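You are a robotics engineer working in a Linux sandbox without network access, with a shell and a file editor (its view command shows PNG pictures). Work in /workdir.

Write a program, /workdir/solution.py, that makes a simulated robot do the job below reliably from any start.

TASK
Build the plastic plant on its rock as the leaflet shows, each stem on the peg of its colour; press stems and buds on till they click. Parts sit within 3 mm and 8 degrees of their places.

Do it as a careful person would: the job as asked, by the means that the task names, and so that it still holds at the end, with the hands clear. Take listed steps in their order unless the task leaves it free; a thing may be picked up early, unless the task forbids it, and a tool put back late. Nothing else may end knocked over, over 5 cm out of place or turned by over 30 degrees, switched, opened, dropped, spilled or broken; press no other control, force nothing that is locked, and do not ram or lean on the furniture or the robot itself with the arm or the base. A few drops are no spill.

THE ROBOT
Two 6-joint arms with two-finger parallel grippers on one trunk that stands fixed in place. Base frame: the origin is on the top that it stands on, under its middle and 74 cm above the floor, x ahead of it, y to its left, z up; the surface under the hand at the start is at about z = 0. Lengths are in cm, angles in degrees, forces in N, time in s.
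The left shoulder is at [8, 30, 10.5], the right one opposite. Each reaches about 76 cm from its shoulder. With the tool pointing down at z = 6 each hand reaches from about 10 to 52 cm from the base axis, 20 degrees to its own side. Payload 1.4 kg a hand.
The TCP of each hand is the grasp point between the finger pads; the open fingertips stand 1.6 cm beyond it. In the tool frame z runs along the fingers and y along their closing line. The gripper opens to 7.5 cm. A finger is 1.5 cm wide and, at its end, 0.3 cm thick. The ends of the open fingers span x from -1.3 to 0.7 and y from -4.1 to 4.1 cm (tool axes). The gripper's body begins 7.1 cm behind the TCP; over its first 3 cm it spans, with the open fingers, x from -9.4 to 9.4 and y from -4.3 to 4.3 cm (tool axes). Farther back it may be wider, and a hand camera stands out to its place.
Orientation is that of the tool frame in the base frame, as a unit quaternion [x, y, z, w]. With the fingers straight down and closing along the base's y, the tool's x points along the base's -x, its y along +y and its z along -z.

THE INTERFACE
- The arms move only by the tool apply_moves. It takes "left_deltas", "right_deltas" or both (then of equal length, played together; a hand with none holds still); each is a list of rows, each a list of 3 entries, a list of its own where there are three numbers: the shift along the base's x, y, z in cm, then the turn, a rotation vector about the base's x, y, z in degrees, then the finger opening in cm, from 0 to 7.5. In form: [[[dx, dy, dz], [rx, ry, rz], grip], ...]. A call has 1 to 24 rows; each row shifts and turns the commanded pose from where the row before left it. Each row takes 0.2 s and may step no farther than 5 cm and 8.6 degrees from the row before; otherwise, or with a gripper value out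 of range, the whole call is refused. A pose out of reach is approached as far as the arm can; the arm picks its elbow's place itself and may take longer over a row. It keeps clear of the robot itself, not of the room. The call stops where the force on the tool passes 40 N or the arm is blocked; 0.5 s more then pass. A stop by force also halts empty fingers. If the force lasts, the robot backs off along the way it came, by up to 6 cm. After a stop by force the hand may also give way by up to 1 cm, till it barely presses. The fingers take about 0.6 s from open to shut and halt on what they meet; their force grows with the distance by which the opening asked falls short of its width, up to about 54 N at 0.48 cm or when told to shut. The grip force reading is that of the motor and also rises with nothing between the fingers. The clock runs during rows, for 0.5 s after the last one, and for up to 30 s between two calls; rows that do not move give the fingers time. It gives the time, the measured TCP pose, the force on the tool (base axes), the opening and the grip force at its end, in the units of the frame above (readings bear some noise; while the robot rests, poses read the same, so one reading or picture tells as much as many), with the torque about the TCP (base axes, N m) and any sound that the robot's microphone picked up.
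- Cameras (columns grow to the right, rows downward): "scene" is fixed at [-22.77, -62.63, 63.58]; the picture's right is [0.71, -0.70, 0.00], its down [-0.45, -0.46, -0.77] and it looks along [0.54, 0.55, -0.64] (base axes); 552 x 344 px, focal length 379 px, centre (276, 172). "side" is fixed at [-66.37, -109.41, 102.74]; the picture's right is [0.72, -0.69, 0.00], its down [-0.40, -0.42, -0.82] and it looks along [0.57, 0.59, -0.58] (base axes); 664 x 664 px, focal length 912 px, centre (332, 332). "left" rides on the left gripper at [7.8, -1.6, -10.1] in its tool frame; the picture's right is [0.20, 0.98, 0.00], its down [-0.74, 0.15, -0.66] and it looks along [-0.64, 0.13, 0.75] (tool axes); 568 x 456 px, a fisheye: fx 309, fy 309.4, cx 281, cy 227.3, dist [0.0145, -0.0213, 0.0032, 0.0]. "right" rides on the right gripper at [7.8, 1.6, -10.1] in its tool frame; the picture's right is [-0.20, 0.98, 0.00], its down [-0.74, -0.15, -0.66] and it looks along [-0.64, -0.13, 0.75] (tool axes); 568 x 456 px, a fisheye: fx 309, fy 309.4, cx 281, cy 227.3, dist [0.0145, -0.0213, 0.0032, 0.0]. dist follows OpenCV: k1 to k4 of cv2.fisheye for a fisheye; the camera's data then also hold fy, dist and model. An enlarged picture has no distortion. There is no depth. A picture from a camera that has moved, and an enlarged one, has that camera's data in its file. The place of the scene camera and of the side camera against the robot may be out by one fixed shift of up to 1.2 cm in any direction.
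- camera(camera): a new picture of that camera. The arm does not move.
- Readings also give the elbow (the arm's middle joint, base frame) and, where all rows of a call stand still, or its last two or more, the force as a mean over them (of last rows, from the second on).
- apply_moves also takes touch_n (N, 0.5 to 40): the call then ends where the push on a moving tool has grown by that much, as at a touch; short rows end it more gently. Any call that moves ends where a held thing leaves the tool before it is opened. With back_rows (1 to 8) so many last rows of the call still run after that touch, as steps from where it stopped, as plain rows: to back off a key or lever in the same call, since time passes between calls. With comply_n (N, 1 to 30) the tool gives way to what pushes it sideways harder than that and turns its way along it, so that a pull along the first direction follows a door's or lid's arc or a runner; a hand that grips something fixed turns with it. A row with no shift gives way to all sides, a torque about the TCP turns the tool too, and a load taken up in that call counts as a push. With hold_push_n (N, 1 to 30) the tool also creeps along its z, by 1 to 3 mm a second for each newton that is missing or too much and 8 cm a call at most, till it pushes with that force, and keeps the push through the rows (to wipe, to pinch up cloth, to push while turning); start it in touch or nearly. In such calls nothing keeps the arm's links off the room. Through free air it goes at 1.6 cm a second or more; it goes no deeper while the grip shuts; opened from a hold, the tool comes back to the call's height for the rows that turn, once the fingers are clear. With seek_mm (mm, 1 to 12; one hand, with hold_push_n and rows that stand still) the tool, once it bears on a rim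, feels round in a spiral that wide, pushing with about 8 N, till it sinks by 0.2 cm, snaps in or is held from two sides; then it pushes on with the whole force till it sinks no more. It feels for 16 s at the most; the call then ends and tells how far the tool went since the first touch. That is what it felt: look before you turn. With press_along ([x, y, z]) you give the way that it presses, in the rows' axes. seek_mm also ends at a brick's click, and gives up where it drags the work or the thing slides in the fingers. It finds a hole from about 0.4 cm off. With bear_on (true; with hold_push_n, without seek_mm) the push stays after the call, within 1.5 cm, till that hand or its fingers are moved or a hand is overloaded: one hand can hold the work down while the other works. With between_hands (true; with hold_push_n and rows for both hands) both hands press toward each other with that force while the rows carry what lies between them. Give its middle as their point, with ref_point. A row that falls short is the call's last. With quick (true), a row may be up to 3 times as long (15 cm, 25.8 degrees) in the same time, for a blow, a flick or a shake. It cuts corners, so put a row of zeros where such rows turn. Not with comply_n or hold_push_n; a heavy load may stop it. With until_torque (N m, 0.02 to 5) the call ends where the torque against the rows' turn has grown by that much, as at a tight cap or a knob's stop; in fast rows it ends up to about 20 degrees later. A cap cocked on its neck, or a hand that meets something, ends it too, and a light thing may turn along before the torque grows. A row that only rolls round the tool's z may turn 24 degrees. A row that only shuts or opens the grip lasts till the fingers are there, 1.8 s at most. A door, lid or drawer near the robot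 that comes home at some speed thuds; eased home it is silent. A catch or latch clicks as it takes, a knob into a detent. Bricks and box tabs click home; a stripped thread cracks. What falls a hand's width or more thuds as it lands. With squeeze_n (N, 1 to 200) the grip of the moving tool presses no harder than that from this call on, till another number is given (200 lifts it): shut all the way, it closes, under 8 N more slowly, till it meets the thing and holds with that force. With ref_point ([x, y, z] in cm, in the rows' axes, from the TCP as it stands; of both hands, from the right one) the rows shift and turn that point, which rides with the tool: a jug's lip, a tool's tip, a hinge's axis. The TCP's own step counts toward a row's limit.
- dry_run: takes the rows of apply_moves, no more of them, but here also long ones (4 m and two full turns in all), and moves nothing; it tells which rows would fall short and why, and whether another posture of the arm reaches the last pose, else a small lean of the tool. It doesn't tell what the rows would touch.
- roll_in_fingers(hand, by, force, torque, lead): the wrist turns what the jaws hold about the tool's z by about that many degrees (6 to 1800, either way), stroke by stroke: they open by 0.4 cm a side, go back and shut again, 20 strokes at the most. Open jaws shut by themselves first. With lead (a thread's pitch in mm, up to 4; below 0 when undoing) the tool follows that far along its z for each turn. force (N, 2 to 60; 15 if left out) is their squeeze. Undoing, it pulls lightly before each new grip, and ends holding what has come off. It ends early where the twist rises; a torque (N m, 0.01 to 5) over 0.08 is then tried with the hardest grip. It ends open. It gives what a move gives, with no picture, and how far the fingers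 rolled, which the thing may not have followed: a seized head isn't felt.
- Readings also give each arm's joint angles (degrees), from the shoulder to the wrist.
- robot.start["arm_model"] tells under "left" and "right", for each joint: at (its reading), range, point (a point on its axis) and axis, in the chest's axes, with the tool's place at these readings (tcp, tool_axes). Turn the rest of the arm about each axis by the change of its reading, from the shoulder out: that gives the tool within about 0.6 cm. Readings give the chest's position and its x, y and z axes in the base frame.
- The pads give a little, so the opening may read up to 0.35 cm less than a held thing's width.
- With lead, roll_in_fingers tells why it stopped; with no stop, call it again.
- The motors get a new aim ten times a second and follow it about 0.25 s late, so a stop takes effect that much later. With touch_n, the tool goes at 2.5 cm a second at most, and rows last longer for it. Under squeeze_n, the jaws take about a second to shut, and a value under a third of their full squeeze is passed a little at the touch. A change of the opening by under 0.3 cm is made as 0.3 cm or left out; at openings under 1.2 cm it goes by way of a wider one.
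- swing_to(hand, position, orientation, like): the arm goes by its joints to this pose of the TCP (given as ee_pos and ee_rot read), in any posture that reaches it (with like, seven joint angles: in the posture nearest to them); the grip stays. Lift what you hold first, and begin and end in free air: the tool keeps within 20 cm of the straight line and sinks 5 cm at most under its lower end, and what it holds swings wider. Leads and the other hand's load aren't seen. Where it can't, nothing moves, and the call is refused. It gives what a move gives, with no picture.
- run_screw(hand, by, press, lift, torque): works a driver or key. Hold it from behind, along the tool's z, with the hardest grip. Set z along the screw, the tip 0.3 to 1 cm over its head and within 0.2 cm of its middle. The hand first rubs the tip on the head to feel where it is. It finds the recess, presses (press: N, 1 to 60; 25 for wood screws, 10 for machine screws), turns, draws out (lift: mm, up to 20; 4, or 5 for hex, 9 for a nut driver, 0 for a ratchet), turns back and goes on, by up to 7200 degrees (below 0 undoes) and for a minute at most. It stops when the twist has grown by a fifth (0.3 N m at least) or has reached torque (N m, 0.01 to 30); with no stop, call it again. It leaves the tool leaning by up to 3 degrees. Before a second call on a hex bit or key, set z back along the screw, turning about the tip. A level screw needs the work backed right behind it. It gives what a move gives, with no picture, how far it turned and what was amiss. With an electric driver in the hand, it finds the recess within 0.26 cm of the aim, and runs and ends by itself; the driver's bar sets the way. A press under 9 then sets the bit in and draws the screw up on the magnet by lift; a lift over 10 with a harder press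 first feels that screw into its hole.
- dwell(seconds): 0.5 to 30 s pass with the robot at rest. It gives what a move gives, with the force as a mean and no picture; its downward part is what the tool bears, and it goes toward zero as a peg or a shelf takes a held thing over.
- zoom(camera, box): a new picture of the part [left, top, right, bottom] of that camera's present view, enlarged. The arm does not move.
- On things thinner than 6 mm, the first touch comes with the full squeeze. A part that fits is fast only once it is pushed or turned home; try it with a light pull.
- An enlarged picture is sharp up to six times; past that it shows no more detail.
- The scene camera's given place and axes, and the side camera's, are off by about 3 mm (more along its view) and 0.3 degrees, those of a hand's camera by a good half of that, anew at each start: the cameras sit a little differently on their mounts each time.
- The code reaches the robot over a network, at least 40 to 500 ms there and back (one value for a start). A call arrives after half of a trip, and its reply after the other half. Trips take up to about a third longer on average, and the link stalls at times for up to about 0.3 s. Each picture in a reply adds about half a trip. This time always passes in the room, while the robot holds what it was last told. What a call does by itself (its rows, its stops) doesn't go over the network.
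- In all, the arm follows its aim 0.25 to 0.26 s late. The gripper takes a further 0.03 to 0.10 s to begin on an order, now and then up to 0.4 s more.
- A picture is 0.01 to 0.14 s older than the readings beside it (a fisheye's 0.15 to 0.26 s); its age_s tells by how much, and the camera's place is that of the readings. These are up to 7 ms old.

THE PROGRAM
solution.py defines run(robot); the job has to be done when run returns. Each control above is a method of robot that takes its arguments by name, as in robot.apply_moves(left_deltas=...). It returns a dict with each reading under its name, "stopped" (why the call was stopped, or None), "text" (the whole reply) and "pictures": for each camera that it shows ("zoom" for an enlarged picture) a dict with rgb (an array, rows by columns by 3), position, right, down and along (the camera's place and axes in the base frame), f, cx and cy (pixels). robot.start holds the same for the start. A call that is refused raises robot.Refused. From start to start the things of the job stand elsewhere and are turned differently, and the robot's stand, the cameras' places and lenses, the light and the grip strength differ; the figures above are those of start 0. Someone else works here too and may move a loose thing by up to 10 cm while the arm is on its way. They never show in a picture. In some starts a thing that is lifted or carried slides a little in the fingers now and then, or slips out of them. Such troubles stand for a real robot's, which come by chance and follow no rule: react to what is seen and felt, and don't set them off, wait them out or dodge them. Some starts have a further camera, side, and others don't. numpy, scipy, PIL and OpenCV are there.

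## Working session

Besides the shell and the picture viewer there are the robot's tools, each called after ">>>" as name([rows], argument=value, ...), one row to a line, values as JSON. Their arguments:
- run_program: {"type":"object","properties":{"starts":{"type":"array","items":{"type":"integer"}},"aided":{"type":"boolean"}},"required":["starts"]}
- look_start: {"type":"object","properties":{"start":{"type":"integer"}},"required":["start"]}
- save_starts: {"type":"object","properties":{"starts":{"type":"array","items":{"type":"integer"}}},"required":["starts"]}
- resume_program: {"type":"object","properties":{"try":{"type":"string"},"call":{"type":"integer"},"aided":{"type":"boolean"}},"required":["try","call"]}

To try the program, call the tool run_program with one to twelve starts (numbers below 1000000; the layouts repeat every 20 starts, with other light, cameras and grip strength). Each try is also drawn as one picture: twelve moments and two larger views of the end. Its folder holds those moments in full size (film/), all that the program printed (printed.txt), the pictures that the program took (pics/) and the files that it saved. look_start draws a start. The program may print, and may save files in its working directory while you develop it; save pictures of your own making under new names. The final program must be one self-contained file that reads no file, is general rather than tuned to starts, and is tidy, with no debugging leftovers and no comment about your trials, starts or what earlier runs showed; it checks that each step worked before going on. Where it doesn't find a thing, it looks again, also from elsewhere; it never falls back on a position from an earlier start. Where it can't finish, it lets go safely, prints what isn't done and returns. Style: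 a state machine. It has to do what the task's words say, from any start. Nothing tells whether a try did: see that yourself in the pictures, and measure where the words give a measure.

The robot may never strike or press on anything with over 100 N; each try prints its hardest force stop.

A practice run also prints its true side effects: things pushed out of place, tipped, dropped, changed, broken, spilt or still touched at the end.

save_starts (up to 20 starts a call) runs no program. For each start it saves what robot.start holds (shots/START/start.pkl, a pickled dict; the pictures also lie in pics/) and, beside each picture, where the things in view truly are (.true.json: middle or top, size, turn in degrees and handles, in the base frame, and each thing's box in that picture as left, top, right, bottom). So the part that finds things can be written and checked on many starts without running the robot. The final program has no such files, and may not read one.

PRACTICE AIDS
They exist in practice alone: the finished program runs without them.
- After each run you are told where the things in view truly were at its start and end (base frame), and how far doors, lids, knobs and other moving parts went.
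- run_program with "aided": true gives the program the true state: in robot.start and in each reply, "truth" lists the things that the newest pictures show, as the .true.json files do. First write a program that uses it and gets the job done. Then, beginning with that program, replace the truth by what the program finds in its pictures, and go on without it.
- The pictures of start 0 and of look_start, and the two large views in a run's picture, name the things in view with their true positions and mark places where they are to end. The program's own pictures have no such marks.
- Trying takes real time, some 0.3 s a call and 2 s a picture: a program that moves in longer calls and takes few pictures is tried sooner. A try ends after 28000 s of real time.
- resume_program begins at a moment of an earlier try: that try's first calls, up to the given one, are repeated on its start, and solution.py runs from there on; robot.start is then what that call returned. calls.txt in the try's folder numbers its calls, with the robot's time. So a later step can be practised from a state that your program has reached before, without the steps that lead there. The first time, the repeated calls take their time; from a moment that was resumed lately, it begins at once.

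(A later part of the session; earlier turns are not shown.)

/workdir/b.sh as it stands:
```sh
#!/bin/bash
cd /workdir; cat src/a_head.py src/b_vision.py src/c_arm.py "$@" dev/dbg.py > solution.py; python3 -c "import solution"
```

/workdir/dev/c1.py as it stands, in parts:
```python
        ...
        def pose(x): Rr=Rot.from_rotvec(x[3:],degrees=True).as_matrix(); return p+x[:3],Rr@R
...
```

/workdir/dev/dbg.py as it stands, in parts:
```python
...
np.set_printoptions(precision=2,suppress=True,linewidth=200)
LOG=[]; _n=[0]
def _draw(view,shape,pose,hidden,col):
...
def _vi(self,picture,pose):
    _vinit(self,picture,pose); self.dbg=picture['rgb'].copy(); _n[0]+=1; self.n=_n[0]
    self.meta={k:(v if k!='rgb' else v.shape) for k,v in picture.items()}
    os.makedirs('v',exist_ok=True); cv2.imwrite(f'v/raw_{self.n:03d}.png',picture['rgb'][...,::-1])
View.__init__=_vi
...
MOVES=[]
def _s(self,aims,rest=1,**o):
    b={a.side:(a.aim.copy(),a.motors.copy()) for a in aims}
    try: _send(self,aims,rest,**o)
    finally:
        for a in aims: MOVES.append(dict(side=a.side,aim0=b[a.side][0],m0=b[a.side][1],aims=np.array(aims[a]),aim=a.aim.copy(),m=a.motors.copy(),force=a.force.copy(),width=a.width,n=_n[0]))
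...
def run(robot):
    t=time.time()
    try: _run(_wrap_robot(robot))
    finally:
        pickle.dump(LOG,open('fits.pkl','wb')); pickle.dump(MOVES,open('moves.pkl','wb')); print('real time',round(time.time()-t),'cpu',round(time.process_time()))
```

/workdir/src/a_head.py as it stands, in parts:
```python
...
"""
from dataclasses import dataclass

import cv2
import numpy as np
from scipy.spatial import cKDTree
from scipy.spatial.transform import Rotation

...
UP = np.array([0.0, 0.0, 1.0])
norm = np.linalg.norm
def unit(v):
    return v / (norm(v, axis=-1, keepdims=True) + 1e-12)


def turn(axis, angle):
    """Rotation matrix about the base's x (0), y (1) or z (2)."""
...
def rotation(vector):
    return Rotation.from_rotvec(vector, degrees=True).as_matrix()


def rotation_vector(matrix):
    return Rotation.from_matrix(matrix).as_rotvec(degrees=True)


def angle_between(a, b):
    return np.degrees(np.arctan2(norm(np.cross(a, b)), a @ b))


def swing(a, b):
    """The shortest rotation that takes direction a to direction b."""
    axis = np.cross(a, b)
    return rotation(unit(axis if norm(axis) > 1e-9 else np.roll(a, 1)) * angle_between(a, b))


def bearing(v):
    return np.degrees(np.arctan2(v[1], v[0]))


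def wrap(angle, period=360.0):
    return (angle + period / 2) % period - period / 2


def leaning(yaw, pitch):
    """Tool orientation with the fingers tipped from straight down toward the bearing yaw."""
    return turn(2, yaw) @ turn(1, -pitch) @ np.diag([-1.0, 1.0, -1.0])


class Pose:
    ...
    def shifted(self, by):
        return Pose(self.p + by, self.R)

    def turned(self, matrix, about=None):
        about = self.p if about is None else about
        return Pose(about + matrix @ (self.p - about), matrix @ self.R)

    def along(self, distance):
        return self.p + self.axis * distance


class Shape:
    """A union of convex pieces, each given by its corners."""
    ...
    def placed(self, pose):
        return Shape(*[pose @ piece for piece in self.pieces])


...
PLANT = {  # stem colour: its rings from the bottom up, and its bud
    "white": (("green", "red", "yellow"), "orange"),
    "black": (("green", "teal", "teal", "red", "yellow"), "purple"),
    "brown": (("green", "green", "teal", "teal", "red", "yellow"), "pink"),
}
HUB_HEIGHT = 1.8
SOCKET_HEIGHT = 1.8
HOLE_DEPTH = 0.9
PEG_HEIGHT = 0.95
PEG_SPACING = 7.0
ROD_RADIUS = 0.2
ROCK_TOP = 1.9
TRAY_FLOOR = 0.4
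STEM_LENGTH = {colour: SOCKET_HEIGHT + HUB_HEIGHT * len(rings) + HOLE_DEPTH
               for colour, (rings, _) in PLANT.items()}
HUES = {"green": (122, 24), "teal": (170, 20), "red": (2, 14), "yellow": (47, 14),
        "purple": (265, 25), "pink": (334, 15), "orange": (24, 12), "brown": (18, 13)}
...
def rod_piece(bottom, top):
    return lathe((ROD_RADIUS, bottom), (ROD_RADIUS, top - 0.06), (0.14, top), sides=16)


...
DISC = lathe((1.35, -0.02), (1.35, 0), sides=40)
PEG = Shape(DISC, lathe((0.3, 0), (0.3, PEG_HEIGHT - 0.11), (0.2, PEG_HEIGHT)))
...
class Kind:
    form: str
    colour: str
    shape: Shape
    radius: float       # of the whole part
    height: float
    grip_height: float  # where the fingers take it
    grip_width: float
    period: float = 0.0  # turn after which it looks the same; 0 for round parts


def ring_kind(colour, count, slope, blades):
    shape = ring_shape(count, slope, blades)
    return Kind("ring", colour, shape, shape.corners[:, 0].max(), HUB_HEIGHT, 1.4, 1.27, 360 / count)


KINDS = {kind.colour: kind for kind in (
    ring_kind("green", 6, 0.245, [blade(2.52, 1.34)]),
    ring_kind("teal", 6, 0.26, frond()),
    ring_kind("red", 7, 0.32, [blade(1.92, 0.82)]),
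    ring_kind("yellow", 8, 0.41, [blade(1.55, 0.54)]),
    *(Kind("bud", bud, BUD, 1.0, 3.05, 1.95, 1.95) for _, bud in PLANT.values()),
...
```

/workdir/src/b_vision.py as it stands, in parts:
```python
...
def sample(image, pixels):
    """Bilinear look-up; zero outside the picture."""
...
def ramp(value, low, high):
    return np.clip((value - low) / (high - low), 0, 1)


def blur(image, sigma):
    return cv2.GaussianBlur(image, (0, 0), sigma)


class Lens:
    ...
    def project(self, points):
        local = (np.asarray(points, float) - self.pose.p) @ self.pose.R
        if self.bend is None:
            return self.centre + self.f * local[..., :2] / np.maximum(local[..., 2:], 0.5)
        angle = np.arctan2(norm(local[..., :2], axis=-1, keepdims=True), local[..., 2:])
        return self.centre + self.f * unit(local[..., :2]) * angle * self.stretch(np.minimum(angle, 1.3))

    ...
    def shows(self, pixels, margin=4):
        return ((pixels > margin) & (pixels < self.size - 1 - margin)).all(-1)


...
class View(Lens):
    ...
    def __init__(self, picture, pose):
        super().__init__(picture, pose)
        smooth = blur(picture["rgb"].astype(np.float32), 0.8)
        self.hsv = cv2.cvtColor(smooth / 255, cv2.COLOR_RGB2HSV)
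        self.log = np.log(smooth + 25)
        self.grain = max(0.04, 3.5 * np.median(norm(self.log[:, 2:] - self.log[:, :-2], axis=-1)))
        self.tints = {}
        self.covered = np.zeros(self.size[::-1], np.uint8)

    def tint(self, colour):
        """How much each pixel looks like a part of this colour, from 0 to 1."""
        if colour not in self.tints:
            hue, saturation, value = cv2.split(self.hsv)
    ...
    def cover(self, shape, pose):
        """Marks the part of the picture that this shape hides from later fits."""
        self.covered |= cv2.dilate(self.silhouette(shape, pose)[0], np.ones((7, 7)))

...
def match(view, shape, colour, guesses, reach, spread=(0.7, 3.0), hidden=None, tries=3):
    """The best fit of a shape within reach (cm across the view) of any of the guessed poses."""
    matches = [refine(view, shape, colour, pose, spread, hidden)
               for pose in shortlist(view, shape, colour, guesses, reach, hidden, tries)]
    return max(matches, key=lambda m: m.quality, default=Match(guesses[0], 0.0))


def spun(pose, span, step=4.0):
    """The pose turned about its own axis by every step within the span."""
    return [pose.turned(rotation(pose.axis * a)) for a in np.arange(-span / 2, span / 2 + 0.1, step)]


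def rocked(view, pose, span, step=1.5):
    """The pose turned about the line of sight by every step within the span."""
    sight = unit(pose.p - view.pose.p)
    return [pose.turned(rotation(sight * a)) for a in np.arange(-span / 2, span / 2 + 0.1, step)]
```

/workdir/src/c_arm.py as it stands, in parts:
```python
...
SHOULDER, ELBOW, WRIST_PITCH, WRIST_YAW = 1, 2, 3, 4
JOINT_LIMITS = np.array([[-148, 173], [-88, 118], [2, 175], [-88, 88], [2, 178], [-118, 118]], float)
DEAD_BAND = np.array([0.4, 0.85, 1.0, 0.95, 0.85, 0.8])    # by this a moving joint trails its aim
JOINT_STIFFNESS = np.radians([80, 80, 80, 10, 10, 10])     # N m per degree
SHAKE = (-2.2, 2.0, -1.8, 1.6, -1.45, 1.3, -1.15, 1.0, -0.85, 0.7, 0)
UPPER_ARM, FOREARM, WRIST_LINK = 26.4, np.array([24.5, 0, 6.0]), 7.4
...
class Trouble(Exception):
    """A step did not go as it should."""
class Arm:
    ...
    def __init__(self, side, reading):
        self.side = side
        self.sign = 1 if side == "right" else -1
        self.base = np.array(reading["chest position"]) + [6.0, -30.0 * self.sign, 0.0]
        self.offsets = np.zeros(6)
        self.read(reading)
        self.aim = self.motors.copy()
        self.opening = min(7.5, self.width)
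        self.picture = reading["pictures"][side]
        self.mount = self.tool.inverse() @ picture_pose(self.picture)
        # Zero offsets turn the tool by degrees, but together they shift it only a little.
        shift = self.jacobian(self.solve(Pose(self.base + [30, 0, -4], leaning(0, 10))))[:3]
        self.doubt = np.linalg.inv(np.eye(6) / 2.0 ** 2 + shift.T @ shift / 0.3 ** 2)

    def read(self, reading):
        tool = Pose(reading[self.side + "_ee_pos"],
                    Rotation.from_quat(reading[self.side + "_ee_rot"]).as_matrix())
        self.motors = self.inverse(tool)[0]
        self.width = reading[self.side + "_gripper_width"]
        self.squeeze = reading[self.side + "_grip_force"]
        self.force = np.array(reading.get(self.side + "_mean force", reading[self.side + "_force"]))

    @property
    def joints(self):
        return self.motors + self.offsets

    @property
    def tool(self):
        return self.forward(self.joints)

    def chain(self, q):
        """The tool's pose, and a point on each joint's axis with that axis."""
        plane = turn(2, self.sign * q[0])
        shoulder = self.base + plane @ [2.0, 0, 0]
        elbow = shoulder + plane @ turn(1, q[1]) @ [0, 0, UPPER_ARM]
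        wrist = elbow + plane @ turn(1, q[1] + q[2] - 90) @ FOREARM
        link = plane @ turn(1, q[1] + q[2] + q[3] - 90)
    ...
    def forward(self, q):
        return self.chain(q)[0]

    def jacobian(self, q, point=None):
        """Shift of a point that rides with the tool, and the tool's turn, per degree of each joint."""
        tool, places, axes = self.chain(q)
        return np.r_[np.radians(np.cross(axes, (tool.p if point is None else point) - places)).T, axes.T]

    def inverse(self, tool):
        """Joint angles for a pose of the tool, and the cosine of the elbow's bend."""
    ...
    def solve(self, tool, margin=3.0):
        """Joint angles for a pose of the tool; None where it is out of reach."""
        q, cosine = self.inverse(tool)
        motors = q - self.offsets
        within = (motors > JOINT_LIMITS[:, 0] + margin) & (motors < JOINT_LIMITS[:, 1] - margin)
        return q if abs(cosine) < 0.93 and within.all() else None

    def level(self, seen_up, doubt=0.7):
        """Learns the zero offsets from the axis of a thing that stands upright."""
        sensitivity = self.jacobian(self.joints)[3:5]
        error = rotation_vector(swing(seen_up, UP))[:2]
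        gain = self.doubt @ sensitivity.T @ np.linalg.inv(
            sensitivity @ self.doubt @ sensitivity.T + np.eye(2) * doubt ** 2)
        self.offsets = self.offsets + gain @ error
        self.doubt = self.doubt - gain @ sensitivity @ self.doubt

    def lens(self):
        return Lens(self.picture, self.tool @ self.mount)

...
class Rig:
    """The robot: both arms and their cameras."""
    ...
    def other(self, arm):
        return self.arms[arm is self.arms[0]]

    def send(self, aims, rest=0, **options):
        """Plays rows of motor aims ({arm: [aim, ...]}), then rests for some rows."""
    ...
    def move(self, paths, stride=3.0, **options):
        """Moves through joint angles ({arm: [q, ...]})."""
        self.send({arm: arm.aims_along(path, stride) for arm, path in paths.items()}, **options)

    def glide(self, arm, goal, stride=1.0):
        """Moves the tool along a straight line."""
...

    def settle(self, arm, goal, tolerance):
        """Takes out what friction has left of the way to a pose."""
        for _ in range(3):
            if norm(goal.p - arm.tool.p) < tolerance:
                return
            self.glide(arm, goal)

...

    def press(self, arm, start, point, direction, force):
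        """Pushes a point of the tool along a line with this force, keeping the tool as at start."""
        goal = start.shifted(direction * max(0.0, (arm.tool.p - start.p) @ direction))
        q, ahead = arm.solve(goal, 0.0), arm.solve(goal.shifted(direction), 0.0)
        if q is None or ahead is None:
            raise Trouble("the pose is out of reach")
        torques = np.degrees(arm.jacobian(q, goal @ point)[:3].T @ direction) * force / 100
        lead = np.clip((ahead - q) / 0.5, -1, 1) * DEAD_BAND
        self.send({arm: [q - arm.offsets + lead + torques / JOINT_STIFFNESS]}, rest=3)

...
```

```bash
cd /workdir && python3 - <<'E'
import re
s=open('src/a_head.py').read()
s=s.replace('''from dataclasses import dataclass

import cv2
import numpy as np
from scipy.spatial import cKDTree
''','''import heapq
from dataclasses import dataclass
from enum import Enum, auto
from functools import lru_cache

import cv2
import numpy as np
from scipy.spatial import cKDTree
''')
s=s.replace('''HUB_HEIGHT = 1.8
SOCKET_HEIGHT = 1.8
HOLE_DEPTH = 0.9
PEG_HEIGHT = 0.95
PEG_SPACING = 7.0
ROD_RADIUS = 0.2
ROCK_TOP = 1.9
TRAY_FLOOR = 0.4
STEM_LENGTH = {colour: SOCKET_HEIGHT + HUB_HEIGHT * len(rings) + HOLE_DEPTH
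               for colour, (rings, _) in PLANT.items()}
''','''STEPS = [  # (stem, part) in the leaflet's order
    *((stem, stem) for stem in PLANT),
    *((stem, ring) for colour in ("green", "teal", "red", "yellow")
      for stem, (rings, _) in PLANT.items() for ring in rings if ring == colour),
    *((stem, bud) for stem, (_, bud) in PLANT.items())]
PEG_PLACES = {"white": 7.0, "black": -7.0, "brown": 0.0}  # along the rock
STAGGER = 25.0     # turn of each ring's leaves against those under it
HUB_HEIGHT = 1.8   # also that of a stem's socket
HOLE_DEPTH = 0.9
PEG_HEIGHT = 0.95
ROD_RADIUS = 0.2
ROCK_TOP = 1.9
TRAY_FLOOR = 0.4
STEM_LENGTH = {stem: HUB_HEIGHT * (1 + len(rings)) + HOLE_DEPTH for stem, (rings, _) in PLANT.items()}
''')
s=s.replace('SOCKET_HEIGHT','HUB_HEIGHT')
s=s.replace('HUB_HEIGHT, 1.4, 1.27, 360 / count)','HUB_HEIGHT, 1.6, 1.27, 360 / count)')
s=s.replace('''    def along(self, distance):
        return self.p + self.axis * distance
''','''    @property
    def tilt(self):
        return angle_between(self.axis, UP)

    def along(self, distance):
        return self.p + self.axis * distance
''')
open('src/a_head.py','w').write(s)

s=open('src/c_arm.py').read()
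s=s.replace('SHAKE = (-2.2, 2.0, -1.8, 1.6, -1.45, 1.3, -1.15, 1.0, -0.85, 0.7, 0)','SHAKE = np.r_[np.linspace(4, 1.4, 8) * np.resize([1, -1], 8), 0]  # in dead bands')
s=s.replace('''        self.offsets = np.zeros(6)
''','''        self.offsets = np.zeros(6)
        self.slack = np.full(6, 0.15)  # where a shaken joint comes to rest, from its aim
''')
s=s.replace('''    def level(self, seen_up, doubt=0.7):
        """Learns the zero offsets from the axis of a thing that stands upright."""
        sensitivity = self.jacobian(self.joints)[3:5]
        error = rotation_vector(swing(seen_up, UP))[:2]
        gain = self.doubt @ sensitivity.T @ np.linalg.inv(
            sensitivity @ self.doubt @ sensitivity.T + np.eye(2) * doubt ** 2)
        self.offsets = self.offsets + gain @ error
        self.doubt = self.doubt - gain @ sensitivity @ self.doubt
''','''    def level(self, seen_up):
        """Learns the zero offsets from the axis of a thing that should stand upright."""
        self.sightings.append((self.motors, self.tool.R.T @ seen_up))
        for _ in range(3):
            weight, pull = self.prior.copy(), -self.prior @ self.offsets
            for motors, axis in self.sightings:
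                tool, _, axes = self.chain(motors + self.offsets)
                error = np.degrees(np.cross(tool.R @ axis, UP))[:2]
                trust = 1 / (1 + error @ error / 2.0 ** 2)
                weight += trust * axes[:, :2] @ axes[:, :2].T
                pull += trust * axes[:, :2] @ error
            self.offsets = self.offsets + np.linalg.solve(weight, pull)
''')
s=s.replace('''        self.doubt = np.linalg.inv(np.eye(6) / 2.0 ** 2 + shift.T @ shift / 0.3 ** 2)
''','''        self.prior = np.eye(6) / 2.5 ** 2 + shift.T @ shift / 0.3 ** 2
        self.sightings = []
''')
s=s.replace('''    def lens(self):''','''    def posture(self, heading, distance, height, pitch):
        """Joint angles with the TCP so far from the arm's base, the heading counted inward."""
        heading *= self.sign
        place = self.base * [1, 1, 0] + turn(2, heading) @ [distance, 0, height]
        return self.inverse(Pose(place, leaning(heading, pitch)))[0]

    def raised(self, q, height):
        """The joint angles at which the shoulder alone has lifted the tool by about this much."""
        return q + np.eye(6)[SHOULDER] * height / self.jacobian(q)[2, SHOULDER]

    def split(self, point, shift):
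        """Splits a shift of a point on the tool: turns of wrist pitch, wrist yaw and shoulder,
        and the shift that each of them makes."""
        columns = self.jacobian(self.joints, point)[:3, [WRIST_PITCH, WRIST_YAW, SHOULDER]]
        turns = np.linalg.solve(columns, shift)
        return turns, (columns * turns).T

    def lens(self):''')
a=s.index('    def settle(self'); b=s.index('    def press(self')
s=s[:a]+'''    def steer(self, arm, point, goal, tolerance):
        """Turns the wrist till the shoulder alone would bring a point of the tool to the goal.

        A shake that dies away keeps the joints from sticking.
        """
        for _ in range(6):
            here = arm.tool @ point
            turns, shifts = arm.split(here, goal - here)
            moving = np.zeros(6, bool)
            moving[[WRIST_PITCH, WRIST_YAW]] = norm(shifts[:2], axis=1) > tolerance
            if not moving.any():
                return
            aim = arm.aim.copy()
            aim[moving] = (arm.motors - arm.slack)[moving] + turns[:2][moving[[WRIST_PITCH, WRIST_YAW]]]
            self.send({arm: [aim + moving * DEAD_BAND * share for share in SHAKE]})
            arm.slack += 0.4 * moving * (arm.motors - aim - arm.slack)

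    def lower(self, arm, point, goal):
        """Brings a point of the tool to the goal's height by the shoulder alone."""
        here = arm.tool @ point
        turns, shifts = arm.split(here, goal - here)
        if shifts[2, 2] < -0.08:
            self.move({arm: [arm.joints + np.eye(6)[SHOULDER] * turns[2]]}, stride=0.4)

    def descend(self, arm, goal, point, height, tolerance):
        """Reaches a pose from this height, whence friction throws the tool off the least."""
        q = arm.solve(goal, 0.0)
        if q is None:
            raise Trouble("the pose is out of reach")
        self.glide(arm, arm.forward(arm.raised(q, height)))
        self.steer(arm, point, goal @ point, tolerance)
        self.lower(arm, point, goal @ point)

'''+s[b:]
open('src/c_arm.py','w').write(s)
E
cat > src/d_plan.py <<'E'

# --------------------------------------------------------------------------------------------
# What stands where, and ways between it

FIXED_POSTS = [(0, 0, 6, 70), (6, 30, 4.5, 13), (6, -30, 4.5, 13)]  # trunk and arm bases
CLUTTER_HEIGHT = 8.0   # of whatever stands beside the work
LEAFLET_SLOPE = 0.45
PARKED = (0, 20, 22, 30)
TRAVEL_GAP, WORK_GAP = 2.0, 0.7


@dataclass(eq=False)
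class Part:
    kind: Kind
    pose: Pose

    @property
    def middle(self):
        return self.pose.along(self.kind.height / 2)

    def posts(self):
        """Upright cylinders (x, y, radius, top) that enclose the part."""
        lean = norm(self.pose.axis[:2])
        ends = np.linspace(self.kind.height, 0, int(self.kind.height * lean) + 2)
        return [(x, y, self.kind.radius, z + self.kind.radius * lean)
                for x, y, z in map(self.pose.along, ends)]


class Scene:
    """What is known of the table."""

    def __init__(self):
        self.loose = []
        self.vacant = []    # flat places that rings were taken from
        self.rock = None    # at the middle peg's foot, x toward the white peg
        self.built = {stem: [] for stem in PLANT}
        self.bounds = None  # of the work: its back, right and left

    def seat(self, stem, level):
        """Where the part belongs that has so many parts under it."""
        return self.rock @ Pose([PEG_PLACES[stem], 0, HUB_HEIGHT * level], turn(2, STAGGER * (level - 1)))

    def spike(self, stem):
        """The tip that the next part goes on, and the shape that shows under it."""
        level = len(self.built[stem])
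        length = STEM_LENGTH[stem] - HUB_HEIGHT * level if level else PEG_HEIGHT
        shape = Shape(rod_piece(0, length)) if level else PEG
        return self.seat(stem, level).shifted(UP * length), shape.placed(Pose(-UP * length))

    def fitted(self, stems=PLANT):
        return [Part(kind, self.seat(stem, level))
                for stem in stems for level, kind in enumerate(self.built[stem])]

    def posts(self, but=None):
        """Upright cylinders round everything but one loose part or one stem of the plant."""
        parts = [part for part in self.loose if part is not but]
        parts += self.fitted([stem for stem in PLANT if stem != but])
        posts = FIXED_POSTS + [post for part in parts for post in part.posts()]
        if self.rock:
            posts += [(*(self.rock @ [x, 0, 0])[:2], 4.5, ROCK_TOP) for x in (-7, -3.5, 0, 3.5, 7)]
        return np.array(posts, float)

    def gaps(self, points, posts):
        """How far each point is from the posts, the leaflet and whatever is beside the work."""
        x, y, z = points.T
        across = np.hypot(x[:, None] - posts[:, 0], y[:, None] - posts[:, 1]) - posts[:, 2]
        gaps = np.maximum(across, z[:, None] - posts[:, 3]).min(1)
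        if self.bounds is None:
            return np.minimum(gaps, np.maximum(z - max(STEM_LENGTH.values()) - 1, 24 - x))
        back, right, left = self.bounds
        beside = np.maximum(np.minimum(y - right, left - y), z - CLUTTER_HEIGHT)
        return np.minimum.reduce([gaps, beside, back + LEAFLET_SLOPE * z - x, z + 0.3])


def block(low, high, step):
    """Points on the faces of a box."""
    grid = np.stack(np.meshgrid(*[np.linspace(a, b, int((b - a) / step) + 2)
                                  for a, b in zip(low, high)]), -1).reshape(-1, 3)
    return grid[((grid == low) | (grid == high)).any(1)]


def fingers(width):
    """The fingers in the tool's frame."""
    tip = [(0.72, 1.62, 0.32), (-0.58, 1.62, 0.32), (-4.5, -2.8, 1.3), (0.72, -2.8, 1.3)]
    root = tip[2:] + [(-9.4, -5.3, 2.5), (-9.4, -6.0, 2.5), (0.72, -6.0, 2.5)]
    return Shape(*[np.array([[x, side * (width / 2 + thickness * face), z]
                             for x, z, thickness in outline for face in (0, 1)])
                   for side in (1, -1) for outline in (tip, root)])


def palm(width):
    half = max(4.6, width / 2 + 3.2)
    return np.array([-9.9, -half, -10]), np.array([1.5, half, -6])


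@lru_cache
def hand_spheres(sign, width):
    """Spheres (x, y, z, radius) in the tool's frame that stand for the hand."""
    edges = [np.linspace(piece[i], piece[i - 2], 6) for piece in fingers(width).pieces
             for i in range(len(piece))]
    camera = block([6.3, 1.6 * sign - 2, -13], [9.6, 1.6 * sign + 2, -8.3], 2.0)
    groups = ((np.concatenate(edges), 0.0), (block(*palm(width), 2.0), 0.6), (camera, 0.6),
              (np.linspace([6, 0, -12], [0, 0, -14], 4), 1.5),
              (np.linspace([-4.4, 0, -12], [-4.4, 0, -20], 3), 4.0))
    return np.concatenate([np.c_[points, np.full(len(points), radius)] for points, radius in groups])


class Planner:
    """Checks postures against the scene and finds routes. A load is a Part in the tool's frame."""

    def __init__(self, rig, scene):
        self.rig, self.scene = rig, scene

    @staticmethod
    def body(arm, q, width, load=None):
        """Centres and radii of spheres for the hand, its load and the links; and the hand's count."""
        tool, places, _ = arm.chain(q)
        hand = hand_spheres(arm.sign, round(width))
        points, radii = hand[:, :3], hand[:, 3]
        if load:
            corners = load.pose @ load.kind.shape.corners[::len(load.kind.shape.corners) // 40]
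            points, radii = np.r_[points, corners], np.r_[radii, np.zeros(len(corners))]
        links = np.concatenate([np.linspace(places[i + 1], places[i], 6, endpoint=False) for i in (1, 2, 3)])
        return np.r_[tool @ points, np.delete(links, [4, 5], 0)], np.r_[radii, np.full(16, 4.0)], len(hand)

    def gauge(self, arm, width, load=None, but=None, other=None):
        """A function that tells how much room the arm has at given joint angles.

        other: the other arm's (joint angles, finger opening, load), if not as it is now.
        """
        second = self.rig.other(arm)
        centres, sizes, _ = self.body(second, *(other or (second.joints, second.width)))
        tree, posts = cKDTree(centres), self.scene.posts(but)

        def room(q):
            points, radii, count = self.body(arm, q, width, load)
            distance, nearest = tree.query(points, distance_upper_bound=14)
            apart = distance - np.r_[sizes, 0][nearest] - 1.0
            upper_arm = np.linspace(*arm.chain(q)[1][1:3], 10)
            own = norm(points[:count, None] - upper_arm, axis=-1).min() - 4.5
            return min((np.minimum(self.scene.gaps(points, posts), apart) - radii).min(), own)
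        return room

    def route(self, arm, goal, load=None):
        """Joint angles to pass on a clear way to the goal, or None."""
        room = self.gauge(arm, arm.opening, load)
        nodes = [arm.joints, goal]
        ends = [(arm.forward(q).p, min(room(q), TRAVEL_GAP) - 0.4) for q in nodes]
        for q in nodes[:2]:
            nodes += [arm.raised(q, height) for height in (4, 9, 16)]
            nodes += [arm.posture(q[0], *place) for place in (PARKED[1:], (30, 30, 50))]
        nodes = [q for i, q in enumerate(nodes) if i < 2 or (q > JOINT_LIMITS[:, 0] + 3).all()]
        places = [arm.forward(q).p for q in nodes]

        def length(i, j):
            return norm(places[i] - places[j]) + 0.15 * abs(nodes[i] - nodes[j]).sum() + 2

        def clear(i, j):
            for q in np.linspace(nodes[i], nodes[j], int(length(i, j) / 1.5) + 2):
                p = arm.forward(q).p
                if room(q) < min(TRAVEL_GAP, *(gap + 0.15 * norm(p - end) for end, gap in ends)):
                    return False
            return True

        queue, reached = [(0.0, 0.0, [0])], set()
        while queue:
            _, cost, path = heapq.heappop(queue)
            if path[-1] in reached or (len(path) > 1 and not clear(*path[-2:])):
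                continue
            if path[-1] == 1:
                return [nodes[i] for i in path[1:]]
            reached.add(path[-1])
            for i in set(range(len(nodes))) - reached:
                further = cost + length(path[-1], i)
                heapq.heappush(queue, (further + (i != 1) * length(i, 1), further, path + [i]))
        return None

    def go(self, arm, goal, load=None):
        path = self.route(arm, goal, load)
        if path is None:
            raise Trouble("there is no clear way for the %s arm" % arm.side)
        self.rig.move({arm: path})

    def park(self, arm, load=None):
        goal = arm.posture(*PARKED)
        if abs(goal - arm.joints).max() > 5:
            self.go(arm, goal, load)

    def parked(self, arm):
        return arm.posture(*PARKED), 7.5

    def fits(self, arm, tool, width, load=None, but=None):
        """Joint angles for a pose that is in reach and clear while the other arm is parked."""
        q = arm.solve(tool)
        if q is not None and self.gauge(arm, width, load, but, self.parked(self.rig.other(arm)))(q) > WORK_GAP:
            return q
        return None

    def hover(self, arm, load, stem):
        """The tool's pose with the load's hole over the stem's spike, or None."""
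        kind, (tip, _) = load.kind, self.scene.spike(stem)
        radial = bearing(tip.p - arm.base)
        for yaw in radial + np.array([0, 12, -12, 24, -24, 36, -36]):
            # The load's own x says which way its leaves point.
            tool = Pose(tip.p, turn(2, yaw) @ swing(load.pose.axis, leaning(0, pitch_of(load)).T @ UP).T.T)
        return None
E
```

```text
(no output)
```

```bash
cd /workdir && python3 - <<'E'
s=open('src/d_plan.py').read()
a=s.index('    def hover(self')
s=s[:a]+'''    def stand_off(self, arm, tool, width):
        """Joint angles from which a straight way leads to a grasp, clear of the part."""
        room = self.gauge(arm, width, other=self.parked(self.rig.other(arm)))
        back = unit(np.cross(UP, tool.R[:, 1]))
        for distance, height in ((0, 3.5), (0, 5), (3, 3.5), (6, 2.5), (8, 2.5), (3, 9)):
            q = arm.solve(tool.shifted(back * distance + UP * height))
            if q is not None and room(q) > 1.0:
                return q
        return None

    def placings(self, arm, load, stem):
        """(turn from the arm's own plane, tool pose) that put the load's mouth on the stem's tip."""
        tip, period = self.scene.spike(stem)[0], load.kind.period or 12.0
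        tool = tip @ load.pose.inverse()
        askew = wrap(bearing(tool.R[:, 1]) - 90 - bearing(tip.p - arm.base))
        turns = sorted(wrap(askew, period) + period * np.arange(-3, 4), key=abs)
        return [(angle, tool.turned(turn(2, angle - askew), tip.p)) for angle in turns if abs(angle) < 45]

    def placing(self, arm, load, stem):
        """Joint angles to hover over the stem's tip with and those for the watching arm, or None."""
        width = load.kind.grip_width
        for _, tool in self.placings(arm, load, stem):
            q = self.fits(arm, tool.shifted(UP * HOVER), width, load, stem)
            if (q is not None and arm.solve(tool.shifted(UP * (HOVER + 1.5))) is not None
                    and self.fits(arm, tool.shifted(-UP * 1.2), width + 1.5, but=stem) is not None):
                watch = self.watch(self.rig.other(arm), stem, q, load)
                if watch is not None:
                    return q, watch
        return None

    def watch(self, eye, stem, carrier_q, load):
        """Joint angles from which the free hand's camera sees the stem's tip across the other's view."""
        carrier, tip = self.rig.other(eye), self.scene.spike(stem)[0].p
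        carrying = carrier_q, load.kind.grip_width, load
        centres, radii, count = self.body(carrier, *carrying)
        room, posts = self.gauge(eye, 7.5, other=carrying), self.scene.posts(stem)
        facing = bearing(carrier.forward(carrier_q).R[:, 1]) - 90
        options = [(abs(slope - 15) / 6 + abs(distance - 24) / 3 + abs(aside) / 15, slope, distance, aside)
                   for slope in (9, 15, 20, 26) for distance in (21, 24, 27, 31) for aside in range(-45, 46, 15)]
        for _, slope, distance, aside in sorted(options):
            yaw = bearing(tip - eye.base) + aside
            camera = tip - turn(2, yaw) @ turn(1, slope) @ [distance, 0, 0]
            R = leaning(yaw, 65 - slope)
            q = eye.solve(Pose(camera - R @ eye.mount.p, R))
            if q is None or camera[2] < 9.5 or not 55 < abs(wrap(yaw - facing)) < 125 or room(q) < 1.8:
                continue
            sight = np.linspace(camera, tip, 25)[:-2]
            hand_gaps = norm(sight[:, None] - centres[:count], axis=-1) - radii[:count]
            if self.scene.gaps(sight, posts).min() > 0.8 and hand_gaps.min() > 1.0:
                return q
        return None

    def grasps(self, part):
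        """Ways to take a part, the handiest first: (cost, arm, tool pose)."""
        kind, options = part.kind, []
        for arm in self.rig.arms:
            radial = bearing(part.pose.p - arm.base)
            reach = abs(norm((part.pose.p - arm.base)[:2]) - 32) / 10
            if part.pose.tilt < 45:
                depth = 1.0 if kind.form == "ring" else 0.6
                ways = [(abs(pitch - 22) / 5 + abs(aside) / 40, turn(2, radial + aside), pitch)
                        for pitch in (22, 30, 38, 12, 0, -15, -25, -32) for aside in range(-54, 55, 6)]
            else:
                depth, along = 1.2, turn(2, bearing(part.pose.axis))
                ways = [(pitch / 20, along, pitch) for pitch in (58, 68, 85)]
                ways += [(5 + pitch / 20, along @ turn(2, 180), -pitch) for pitch in (65, 85)]
            for cost, heading, pitch in ways:
                R = swing(UP, part.pose.axis) @ heading @ leaning(0, pitch)
                options.append((cost + reach, arm, Pose(part.pose.along(kind.grip_height) - R @ [0.05, 0, depth], R)))
        return options

    def can_take(self, arm, part, tool):
        return (self.fits(arm, tool, part.kind.opening, but=part) is not None
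                and arm.solve(tool.shifted(UP * 3)) is not None
                and self.stand_off(arm, tool, part.kind.opening) is not None)

    def direct(self, parts, stem):
        """The best plan that takes one of these parts straight to the stem, or None."""
        options = []
        for part in parts:
            for cost, arm, tool in self.grasps(part):
                load = Part(part.kind, tool.inverse() @ part.pose)
                if arm.solve(tool) is not None:
                    askew = abs(self.placings(arm, load, stem)[0][0]) if part.kind.period else 0
                    distance = norm((self.scene.spike(stem)[0].p - arm.base)[:2])
                    options.append((cost + askew / 15 + distance / 10, Plan(arm, part, tool), load))
        for _, plan, load in sorted(options, key=lambda option: option[0]):
            if self.placing(plan.arm, load, stem) and self.can_take(plan.arm, plan.part, plan.tool):
                return plan
        return None

    def set_downs(self, arm, part, load):
        """Poses in which the arm can put a part down, lying as it lay."""
        rest = (part.pose @ part.kind.shape.corners)[:, 2].min()
        posts = self.scene.posts(part)
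        for place in self.scene.vacant + [np.r_[part.middle[:2], rest]]:
            if self.scene.gaps(place[None] + UP, posts)[0] < min(part.kind.radius + 1, 1.2):
                continue
            for angle in (0, 30, -30, 60, -60, 90, -90, 120, -120, 150, -150):
                pose = part.pose.turned(turn(2, angle), part.middle).shifted(place - [*part.middle[:2], rest])
                if self.can_take(arm, part, pose @ load.pose.inverse()):
                    yield pose

    def indirect(self, parts, stem):
        """A plan that first puts one of these parts where it can be taken properly, or None."""
        for part in parts:
            grasps = sorted(self.grasps(part), key=lambda option: option[0])
            for _, arm, tool in islice((g for g in grasps if self.can_take(g[1], part, g[2])), 3):
                for pose in self.set_downs(arm, part, Part(part.kind, tool.inverse() @ part.pose)):
                    if self.direct([Part(part.kind, pose)], stem):
                        return Plan(arm, part, tool, pose)
        return None
'''
s=s.replace('''class Planner:''','''@dataclass
class Plan:
    arm: Arm
    part: Part
    tool: Pose         # the grasp
    spot: Pose = None  # where the part is first put down, if it cannot go straight to its stem


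class Planner:''')
s=s.replace("TRAVEL_GAP, WORK_GAP = 2.0, 0.7","TRAVEL_GAP, WORK_GAP = 2.0, 0.7\nHOVER = 1.5")
open('src/d_plan.py','w').write(s)
s=open('src/a_head.py').read()
s=s.replace('from functools import lru_cache\n','from functools import lru_cache\nfrom itertools import islice\n')
s=s.replace('''    period: float = 0.0  # turn after which it looks the same; 0 for round parts
''','''    period: float = 0.0  # turn after which it looks the same; 0 for round parts

    @property
    def opening(self):
        return max(2.6, self.grip_width + 1.3)
''')
s=s.replace('@dataclass\nclass Kind','@dataclass(eq=False)\nclass Kind')
open('src/a_head.py','w').write(s)
s=open('src/b_vision.py').read()
s=s.replace('''        self.covered = np.zeros(self.size[::-1], np.uint8)
''','''        self.covered = np.zeros(self.size[::-1], np.uint8)
        if self.bend is not None:
            self.covered[:] = 255
            cv2.circle(self.covered, tuple(int(c) for c in self.centre), int(0.97 * self.f[0]), 0, -1)
''')
open('src/b_vision.py','w').write(s)
E
cat > src/e_find.py <<'E'

# --------------------------------------------------------------------------------------------
# Finding things

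CELL = 0.25
GROUND = np.stack(np.meshgrid(np.arange(5, 58, CELL), np.arange(-64, 64, CELL), [0.0]), -1)[:, :, 0]
LOOKOUTS = [(45, 24, 22, 20), (0, 24, 22, 20), (-20, 16, 13, -6), (-45, 24, 22, 20), (45, 16, 13, -6),
            (85, 24, 22, 20), (20, 30, 28, 35), (60, 28, 20, 45), (-75, 16, 13, -6)]


def overhead(view, colour, height):
    """Map of the table: how much the picture shows this colour at this height over each cell."""
    return sample(view.tint(colour) * (view.covered == 0), view.project(GROUND + UP * height))


def peaks(score, least, count, apart):
    """The cells where a map is highest, at least so far apart."""
    score, found = score.astype(np.float32), []
    while len(found) < count and score.max() > least:
        column, row = cv2.minMaxLoc(score)[3]
        found.append(GROUND[row, column])
        cv2.circle(score, (column, row), int(apart / CELL), 0, -1)
    return found


def patches(view, colour, radius, height):
    """Map of lone patches of about this radius."""
    tint = overhead(view, colour, height)
    return blur(tint, 0.5 * radius / CELL) - 1.5 * blur(tint, 1.5 * radius / CELL)


def uprights(view):
    """Map of thin upright bars on a wider foot, of any colour."""
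    seen = view.shows(view.project(GROUND + UP))
    feet = GROUND[seen]
    across = unit(np.cross(feet - view.pose.p, UP))
    side = view.project(feet + 3 * UP + across) - view.project(feet + 3 * UP)

    def bar(height, half):
        pixels = view.project(feet + UP * height)
        middle = sample(view.log, pixels)
        left, right = (middle - sample(view.log, pixels + s * half * side) for s in (1, -1))
        return ramp(np.sqrt(np.maximum(0, (left * right).sum(-1))), 0.04, 0.22)

    score = np.zeros(seen.shape, np.float32)
    score[seen] = bar(1.2, 1.2) * np.mean([bar(height, 0.55) for height in np.linspace(3, 7.5, 7)], 0)
    return score


def hints(view, bars, kind):
    """Places on the table where a wide picture suggests a part of this kind."""
    if kind.form == "stem":
        foot = cv2.erode(overhead(view, kind.colour, 1.2), np.ones((3, 3)))
        return peaks(bars * foot, 0.3, 3, 2.5)
    return peaks(patches(view, kind.colour, kind.radius, 1.3), 0.06, 6, 1.6 * kind.radius + 0.5)


def rock_hints(view):
    """Poses of the rock that a wide picture suggests: a brown disc between a white and a black."""
    maps = {stem: blur(overhead(view, stem, ROCK_TOP), 0.6 / CELL) for stem in ("white", "black")}
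    found = []
    for middle in peaks(patches(view, "brown", 1.35, ROCK_TOP), 0.12, 4, 3):
        rocks = [Pose(middle + UP * ROCK_TOP, turn(2, yaw)) for yaw in range(0, 360, 3)]
        scores = 1.0
        for stem, tint in maps.items():
            places = np.array([rock @ [PEG_PLACES[stem], 0, 0] for rock in rocks])
            scores = scores * sample(tint, (places - GROUND[0, 0])[:, :2] / CELL)
        found.append((scores.max(), rocks[scores.argmax()]))
    return [rock for score, rock in sorted(found, key=lambda entry: -entry[0]) if score > 0.08]


def resting(kind, place):
    """The ways in which a part may rest on the table with its middle over a place."""
    upright = Pose(place + UP * TRAY_FLOOR)
    if kind.form == "ring":
        return spun(upright, kind.period, 6.0)
    if kind.form == "stem":
        return [upright]
    lying = Pose(place + [-1.6, 0, TRAY_FLOOR + 0.65], turn(1, 82))
    return [upright] + [lying.turned(turn(2, yaw), place) for yaw in range(0, 360, 15)]


def slid_to(view, pose, rise):
    """The pose moved along the line of sight till it has risen by so much."""
    sight = pose.p - view.pose.p
    return pose.shifted(sight * rise / sight[2])


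def settled(pose):
    """The pose set upright, if it nearly is."""
    return pose.turned(swing(pose.axis, UP)) if pose.tilt < 9 else pose


class Finder:
    """Looks for the parts and the rock with the hands' cameras."""

    def __init__(self, rig, scene, planner):
        self.rig, self.scene, self.planner = rig, scene, planner

    def look(self, arm, point=None, radius=None):
        """A picture with the hand's own fingers and body marked as hiding what is behind them."""
        view = self.rig.look(arm, point, radius)
        view.cover(fingers(arm.width), arm.tool)
        view.cover(Shape(block(*palm(arm.width), 3.0)), arm.tool)
        return view

    def inspect(self, arm, kind, guesses, reach, anchored=False):
        """The pose of a loose part near the guesses, from an enlarged picture; or None."""
        height = min(kind.height / 2, 2.5)
        view = self.look(arm, guesses[0].along(height), max(kind.radius, height) + reach)
        if kind.form == "stem":
            guesses = rocked(view, guesses[0], 9)
        found = match(view, kind.shape, kind.colour, guesses, reach, (1.0, 5.0 if kind.period else 2.0))
        if kind.period and 0.4 < found.quality < 0.8:
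            tipped = [pose.turned(rotation(turn(2, yaw) @ [16, 0, 0]))
                      for yaw in range(0, 360, 60) for pose in spun(found.pose, 16, 8.0)]
            again = match(view, kind.shape, kind.colour, tipped, 1.0, (1.0, 6.0))
            found = max(found, again, key=lambda m: m.quality)
        if found.quality < 0.6:
            return None
        pose = found.pose
        if kind.period and pose.tilt < 12:
            held = arm.tool.inverse() @ pose
            arm.level(pose.axis)
            pose, view.pose = arm.tool @ held, arm.tool @ arm.mount
        rise = TRAY_FLOOR - (pose @ kind.shape.corners)[:, 2].min()
        return settled(slid_to(view, pose, rise) if anchored and abs(rise) < 4 else pose)

    def inspect_rock(self, arm, guess):
        view = self.look(arm, guess.p, 10.0)
        discs = {stem: match(view, Shape(DISC), stem, [guess @ Pose([x, 0, 0])], 2.0, (1.0, 2.0))
                 for stem, x in PEG_PLACES.items()}
        places = {stem: slid_to(view, m.pose, ROCK_TOP - m.pose.p[2]).p for stem, m in discs.items()}
        rock = Pose(np.mean(list(places.values()), 0), turn(2, bearing(places["white"] - places["black"])))
        sound = all(discs[stem].quality > 0.45 and norm(rock @ [x, 0, 0] - places[stem]) < 0.8
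                    for stem, x in PEG_PLACES.items())
        return rock if sound else None

    def scan(self, arm, wanted, found):
        """Adds to found what the arm sees of the wanted kinds; returns the rock's pose if it sees it."""
        view = self.look(arm)
        rocks = rock_hints(view)
        for part in self.scene.fitted():
            view.cover(part.kind.shape, part.pose)
        for kind in sorted(set(wanted), key=lambda kind: (not kind.period, kind.colour)):
            view.pose = arm.tool @ arm.mount
            pixels = [view.project(place + UP * 1.3) for place in
                      hints(view, uprights(view) if kind.form == "stem" else None, kind)]
            for pixel in pixels:
                ray, eye = arm.lens().ray(pixel), arm.lens().pose.p
                place = eye + ray * (1.3 - eye[2]) / ray[2] - UP * 1.3
                known = [part for part in found if part.kind is kind]
                if len(known) >= wanted.count(kind) or any(norm((part.middle - place)[:2]) < 4.5 for part in known):
                    continue
                pose = self.inspect(arm, kind, resting(kind, place), 1.8, anchored=True)
                if pose:
                    found.append(Part(kind, pose))
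        view.pose = arm.tool @ arm.mount
        return next(filter(None, (self.inspect_rock(arm, guess) for guess in rock_hints(view)[:2])), None)
E
cat > dev/x4.py <<'E'
def run(robot):
    rig=Rig(robot); scene=Scene(); P=Planner(rig,scene); F=Finder(rig,scene,P)
    for a in rig.arms: P.park(a)
    wanted=[KINDS[c] for _,c in STEPS]; found=[]; rec=[]
    for i,lo in enumerate(LOOKOUTS[:5]):
        for a in rig.arms:
            P.go(a,a.posture(*lo)); n=len(found); n0=_n[0]
            rock=F.scan(a,wanted,found)
            rec.append((i,a.side,n0+1,_n[0],a.offsets.copy(),(rock.p,rock.R) if rock else None,[(p.kind.colour,p.pose.p,p.pose.R) for p in found[n:]]))
    pickle.dump(rec,open('survey.pkl','wb'))
    print(len(found),'of',len(wanted),'pics',_n[0],'missing',[k.colour for k in set(wanted) if sum(p.kind is k for p in found)<wanted.count(k)],'rocks',[(r[0],r[1][0]) for r in rec if r[5]])
E
python3 - <<'E'
s=open('/workdir/b.sh').read().replace('src/c_arm.py','src/c_arm.py src/d_plan.py src/e_find.py'); open('/workdir/b.sh','w').write(s)
s=open('/workdir/dev/dbg.py').read()
s=s.replace("def _s(self,aims,rest=1,**o):","def _s(self,aims,rest=0,**o):")
s=s.replace("    os.makedirs('v',exist_ok=True)","    VIEWS.append(dict(n=self.n,meta=self.meta,cam=(pose.p,pose.R)))\n    os.makedirs('v',exist_ok=True)").replace("LOG=[]; _n=[0]","LOG=[]; VIEWS=[]; _n=[0]")
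s=s.replace("pickle.dump(MOVES,open('moves.pkl','wb'));","pickle.dump(MOVES,open('moves.pkl','wb')); pickle.dump(VIEWS,open('views.pkl','wb'));")
open('/workdir/dev/dbg.py','w').write(s)
E
./b.sh dev/x4.py
cat > dev/fake.py <<'E'
# offline planner check on the true layouts
import sys,pickle,json,glob,time,numpy as np
sys.path.insert(0,'/workdir')
import solution as S
from solution import *
np.set_printoptions(precision=1,suppress=True,linewidth=200)
def truth(s):
    T={}
    for f in glob.glob(f'/workdir/shots/{s}/**/*.true.json',recursive=True):
        d=json.load(open(f)); d=d if isinstance(d,list) else d.get('things',d)
        for t in d: T[(t['name'],round(t['middle'][0]),round(t['middle'][1]))]=t
    return list(T.values())
if __name__=='__main__':
    print(open(glob.glob('/workdir/shots/2/**/*.true.json',recursive=True)[0]).read()[:600])
E
python3 dev/fake.py
```

```text
{"time_s": 0.0, "things": [{"name": "cast rock base", "centre": [33.0, 2.0, 1.4], "size": [21.3, 8.8, 2.8], "yaw": -90.0, "tilt": 0, "foot_top_z": [0.0, 2.8], "box": [250, 294, 322, 415]}, {"name": "broad green leaf ring", "centre": [45.0, 18.8, 1.3], "size": [6.2, 5.4, 1.8], "yaw": 90.0, "tilt": 0, "foot_top_z": [0.4, 2.2]}, {"name": "feathery teal leaf ring", "centre": [45.0, 26.7, 1.3], "size": [5.8, 5.4, 1.8], "yaw": 113.0, "tilt": 0, "foot_top_z": [0.4, 2.2], "box": [215, 502, 245, 539]}, {"name": "feathery teal leaf ring", "centre": [36.0, 26.7, 1.3], "size": [5.8, 5.4, 1.8], "yaw": 136.
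```

```bash
cd /workdir && cat > dev/fake.py <<'E'
# offline planner check on the true layouts
import sys,pickle,json,glob,time,numpy as np
sys.path.insert(0,'/workdir')
import solution as S
from solution import *
np.set_printoptions(precision=1,suppress=True,linewidth=200)
def truth(s):
    T={}
    for f in glob.glob(f'/workdir/shots/{s%20}/**/*.true.json',recursive=True):
        for t in json.load(open(f))['things']: T[(t['name'],round(t['centre'][0]),round(t['centre'][1]))]=t
    return list(T.values())
def colour(t): return next((c for c in KINDS if c in t['name']),'rock')
def layout(s,rng):
    sc=Scene(); T=truth(s); ry=[t for t in T if colour(t)=='rock'][0]['centre'][1]
    sc.rock=Pose([33,ry,ROCK_TOP],turn(2,-90))
    for t in T:
        c=colour(t)
        if c in('green','teal','red','yellow'): sc.loose.append(Part(KINDS[c],Pose([*t['centre'][:2],t['foot_top_z'][0]],turn(2,t['yaw']))))
    for c,y in(('brown',-16.7),('white',-24.7),('black',-32.7)): sc.loose.append(Part(KINDS[c],Pose([46,ry+y,.4])))
    for c,y in(('purple',-21.5),('pink',-28.5),('orange',-34.3)):
        g=resting(KINDS[c],np.array([40,ry+y,0.])); sc.loose.append(Part(KINDS[c],g[0] if rng.random()<.3 else g[rng.integers(1,25)]))
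    P=np.array([p.middle for p in sc.loose]); sc.bounds=(P[:,0].max()+3.5,P[:,1].min()-6.5,P[:,1].max()+6.5)
    return sc
class Fake(Rig):
    def move(self,paths,**k):
        for a,p in paths.items(): a.motors=p[-1].copy(); a.width=a.opening; self.legs.append(len(p))
if __name__=='__main__':
  for s in map(int,sys.argv[1:]):
    class R: start=pickle.load(open(f'/workdir/shots/{s%20}/start.pkl','rb'))
    rig=Fake(R); rig.legs=[]; sc=layout(s,np.random.default_rng(s)); P=Planner(rig,sc); t0=time.time(); out=[]
    for a in rig.arms: P.park(a)
    for a in rig.arms:
        for lo in LOOKOUTS:
            q=a.posture(*lo)
            if a.solve(a.forward(q),1.0) is None or P.route(a,q) is None: out.append(f'!lookout {a.side[0]}{lo}')
    for stem,c in STEPS:
      for rep in range(2):
        parts=[p for p in sc.loose if p.kind.colour==c]
        if not parts: out.append('NOPART '+c); sc.built[stem].append(KINDS[c]); break
        pl=P.direct(parts,stem) or P.indirect(parts,stem)
        if not pl: out.append(f'NOPLAN {c}{[p.pose.p for p in parts]}'); sc.built[stem].append(KINDS[c]); break
        a=pl.arm; eye=rig.other(a); k=pl.part.kind; load=Part(k,pl.tool.inverse()@pl.part.pose)
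        try:
            a.opening=k.opening; P.go(a,P.stand_off(a,pl.tool,k.opening)); sc.loose.remove(pl.part); a.opening=a.width=k.grip_width
            a.motors=a.solve(pl.tool.shifted(UP*3))
            if k.period and pl.part.pose.p[2]>.2: sc.vacant.append(pl.part.pose.p)
            if pl.spot:
                P.go(a,a.solve((pl.spot@load.pose.inverse()).shifted(UP*3)),load); sc.loose.append(Part(k,pl.spot)); out.append(f'shift[{c} {a.side[0]} {pl.part.pose.p[:2]}->{pl.spot.p[:2]}]'); P.park(a); continue
            P.park(a,load); q,w=P.placing(a,load,stem); eye.opening=7.5; P.go(eye,w); P.go(a,a.raised(q,1.5),load)
            th=np.degrees(np.arcsin(-a.forward(q).R[2,0])); ask=wrap(bearing(a.forward(q).R[:,1])-90-bearing(a.forward(q).p-a.base))
            out.append(f'{c[:2]}{a.side[0].upper()}{th:.0f}/{ask:.0f}')
            a.motors=a.solve(a.forward(q).shifted(-UP*2.5)); sc.built[stem].append(k); a.opening=a.width=k.opening
            so=P.stand_off(a,a.tool,k.opening); a.motors=so; P.park(a); P.park(eye)
        except Trouble as e: out.append(f'TROUBLE {c} {e}'); [setattr(x,'motors',x.posture(*PARKED)) for x in rig.arms]
        break
    print(s,round(time.time()-t0),'s legs',np.bincount(rig.legs),*out)
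E
python3 dev/fake.py 0 2 6 7 15
```

```text
0 9 s legs [  0 101  23   1] whR22/-4 blR22/3 brR22/-3 grR22/-1 grL22/-2 grR22/3 grL30/-3 teL22/4 teL22/-1 teL30/3 teL30/10 reR22/-1 reR22/-1 reR22/-16 yeR22/-2 yeR22/1 yeR22/-2 orR22/-4 shift[purple r [ 41.6 -29.5]->[28.5  8.8]] puR58/-0 piR22/-2
2 8 s legs [  0 105  13   1] whR22/-3 blR22/-3 brR22/0 grL22/-4 grL22/1 grL22/-4 grL22/1 teL22/-1 teL22/0 teL22/-3 teL22/-4 reR22/-1 reL22/1 NOPLAN red[array([ 15.5, -33.1,   0. ])] yeR22/0 yeR30/-4 yeR22/-0 shift[orange r [ 41.4 -33.1]->[ 34.5 -24. ]] orR68/2 puR30/-3 piR22/4
6 11 s legs [ 0 68 28  1] TROUBLE white there is no clear way for the left arm blL38/-2 brL22/2 grL0/-2 TROUBLE green there is no clear way for the left arm TROUBLE green there is no clear way for the left arm grL22/-3 grL22/-6 TROUBLE teal there is no clear way for the left arm TROUBLE teal there is no clear way for the left arm teL22/1 teL22/2 TROUBLE red there is no clear way for the left arm TROUBLE red there is no clear way for the left arm reL30/-6 yeL22/42 TROUBLE yellow there is no clear way for the left arm yeL22/-0 orR58/-4 shift[purple l [41.6  0.5]->[36.8 37.5]] TROUBLE purple there is no clear way for the left arm piR68/22
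7 9 s legs [  0 100  18   1] whR22/-4 blR22/5 brR22/-2 grR22/-0 grL22/-0 grL22/-3 grL22/-1 teL22/1 teL22/-1 teL22/-1 teL22/2 reR22/1 reR22/-3 NOPLAN red[array([ 26.5, -41.7,  -0.7])] yeR22/-0 yeR22/-0 yeR22/0 orR22/-4 shift[purple r [ 40.8 -23.1]->[27.8 15.1]] puL58/-5 piR85/3
15 8 s legs [  0 107  18] whR22/-2 blR30/1 brR22/2 grL22/-11 grL22/-3 grL22/2 grL22/-4 teL22/1 teL22/0 teL22/-2 teL22/-2 reR22/2 reL30/3 reR30/2 yeR22/2 yeL22/-4 yeR30/-0 orR22/2 shift[purple r [ 40.8 -13.1]->[26.6 -8.1]] puR58/1 piR85/-6
```

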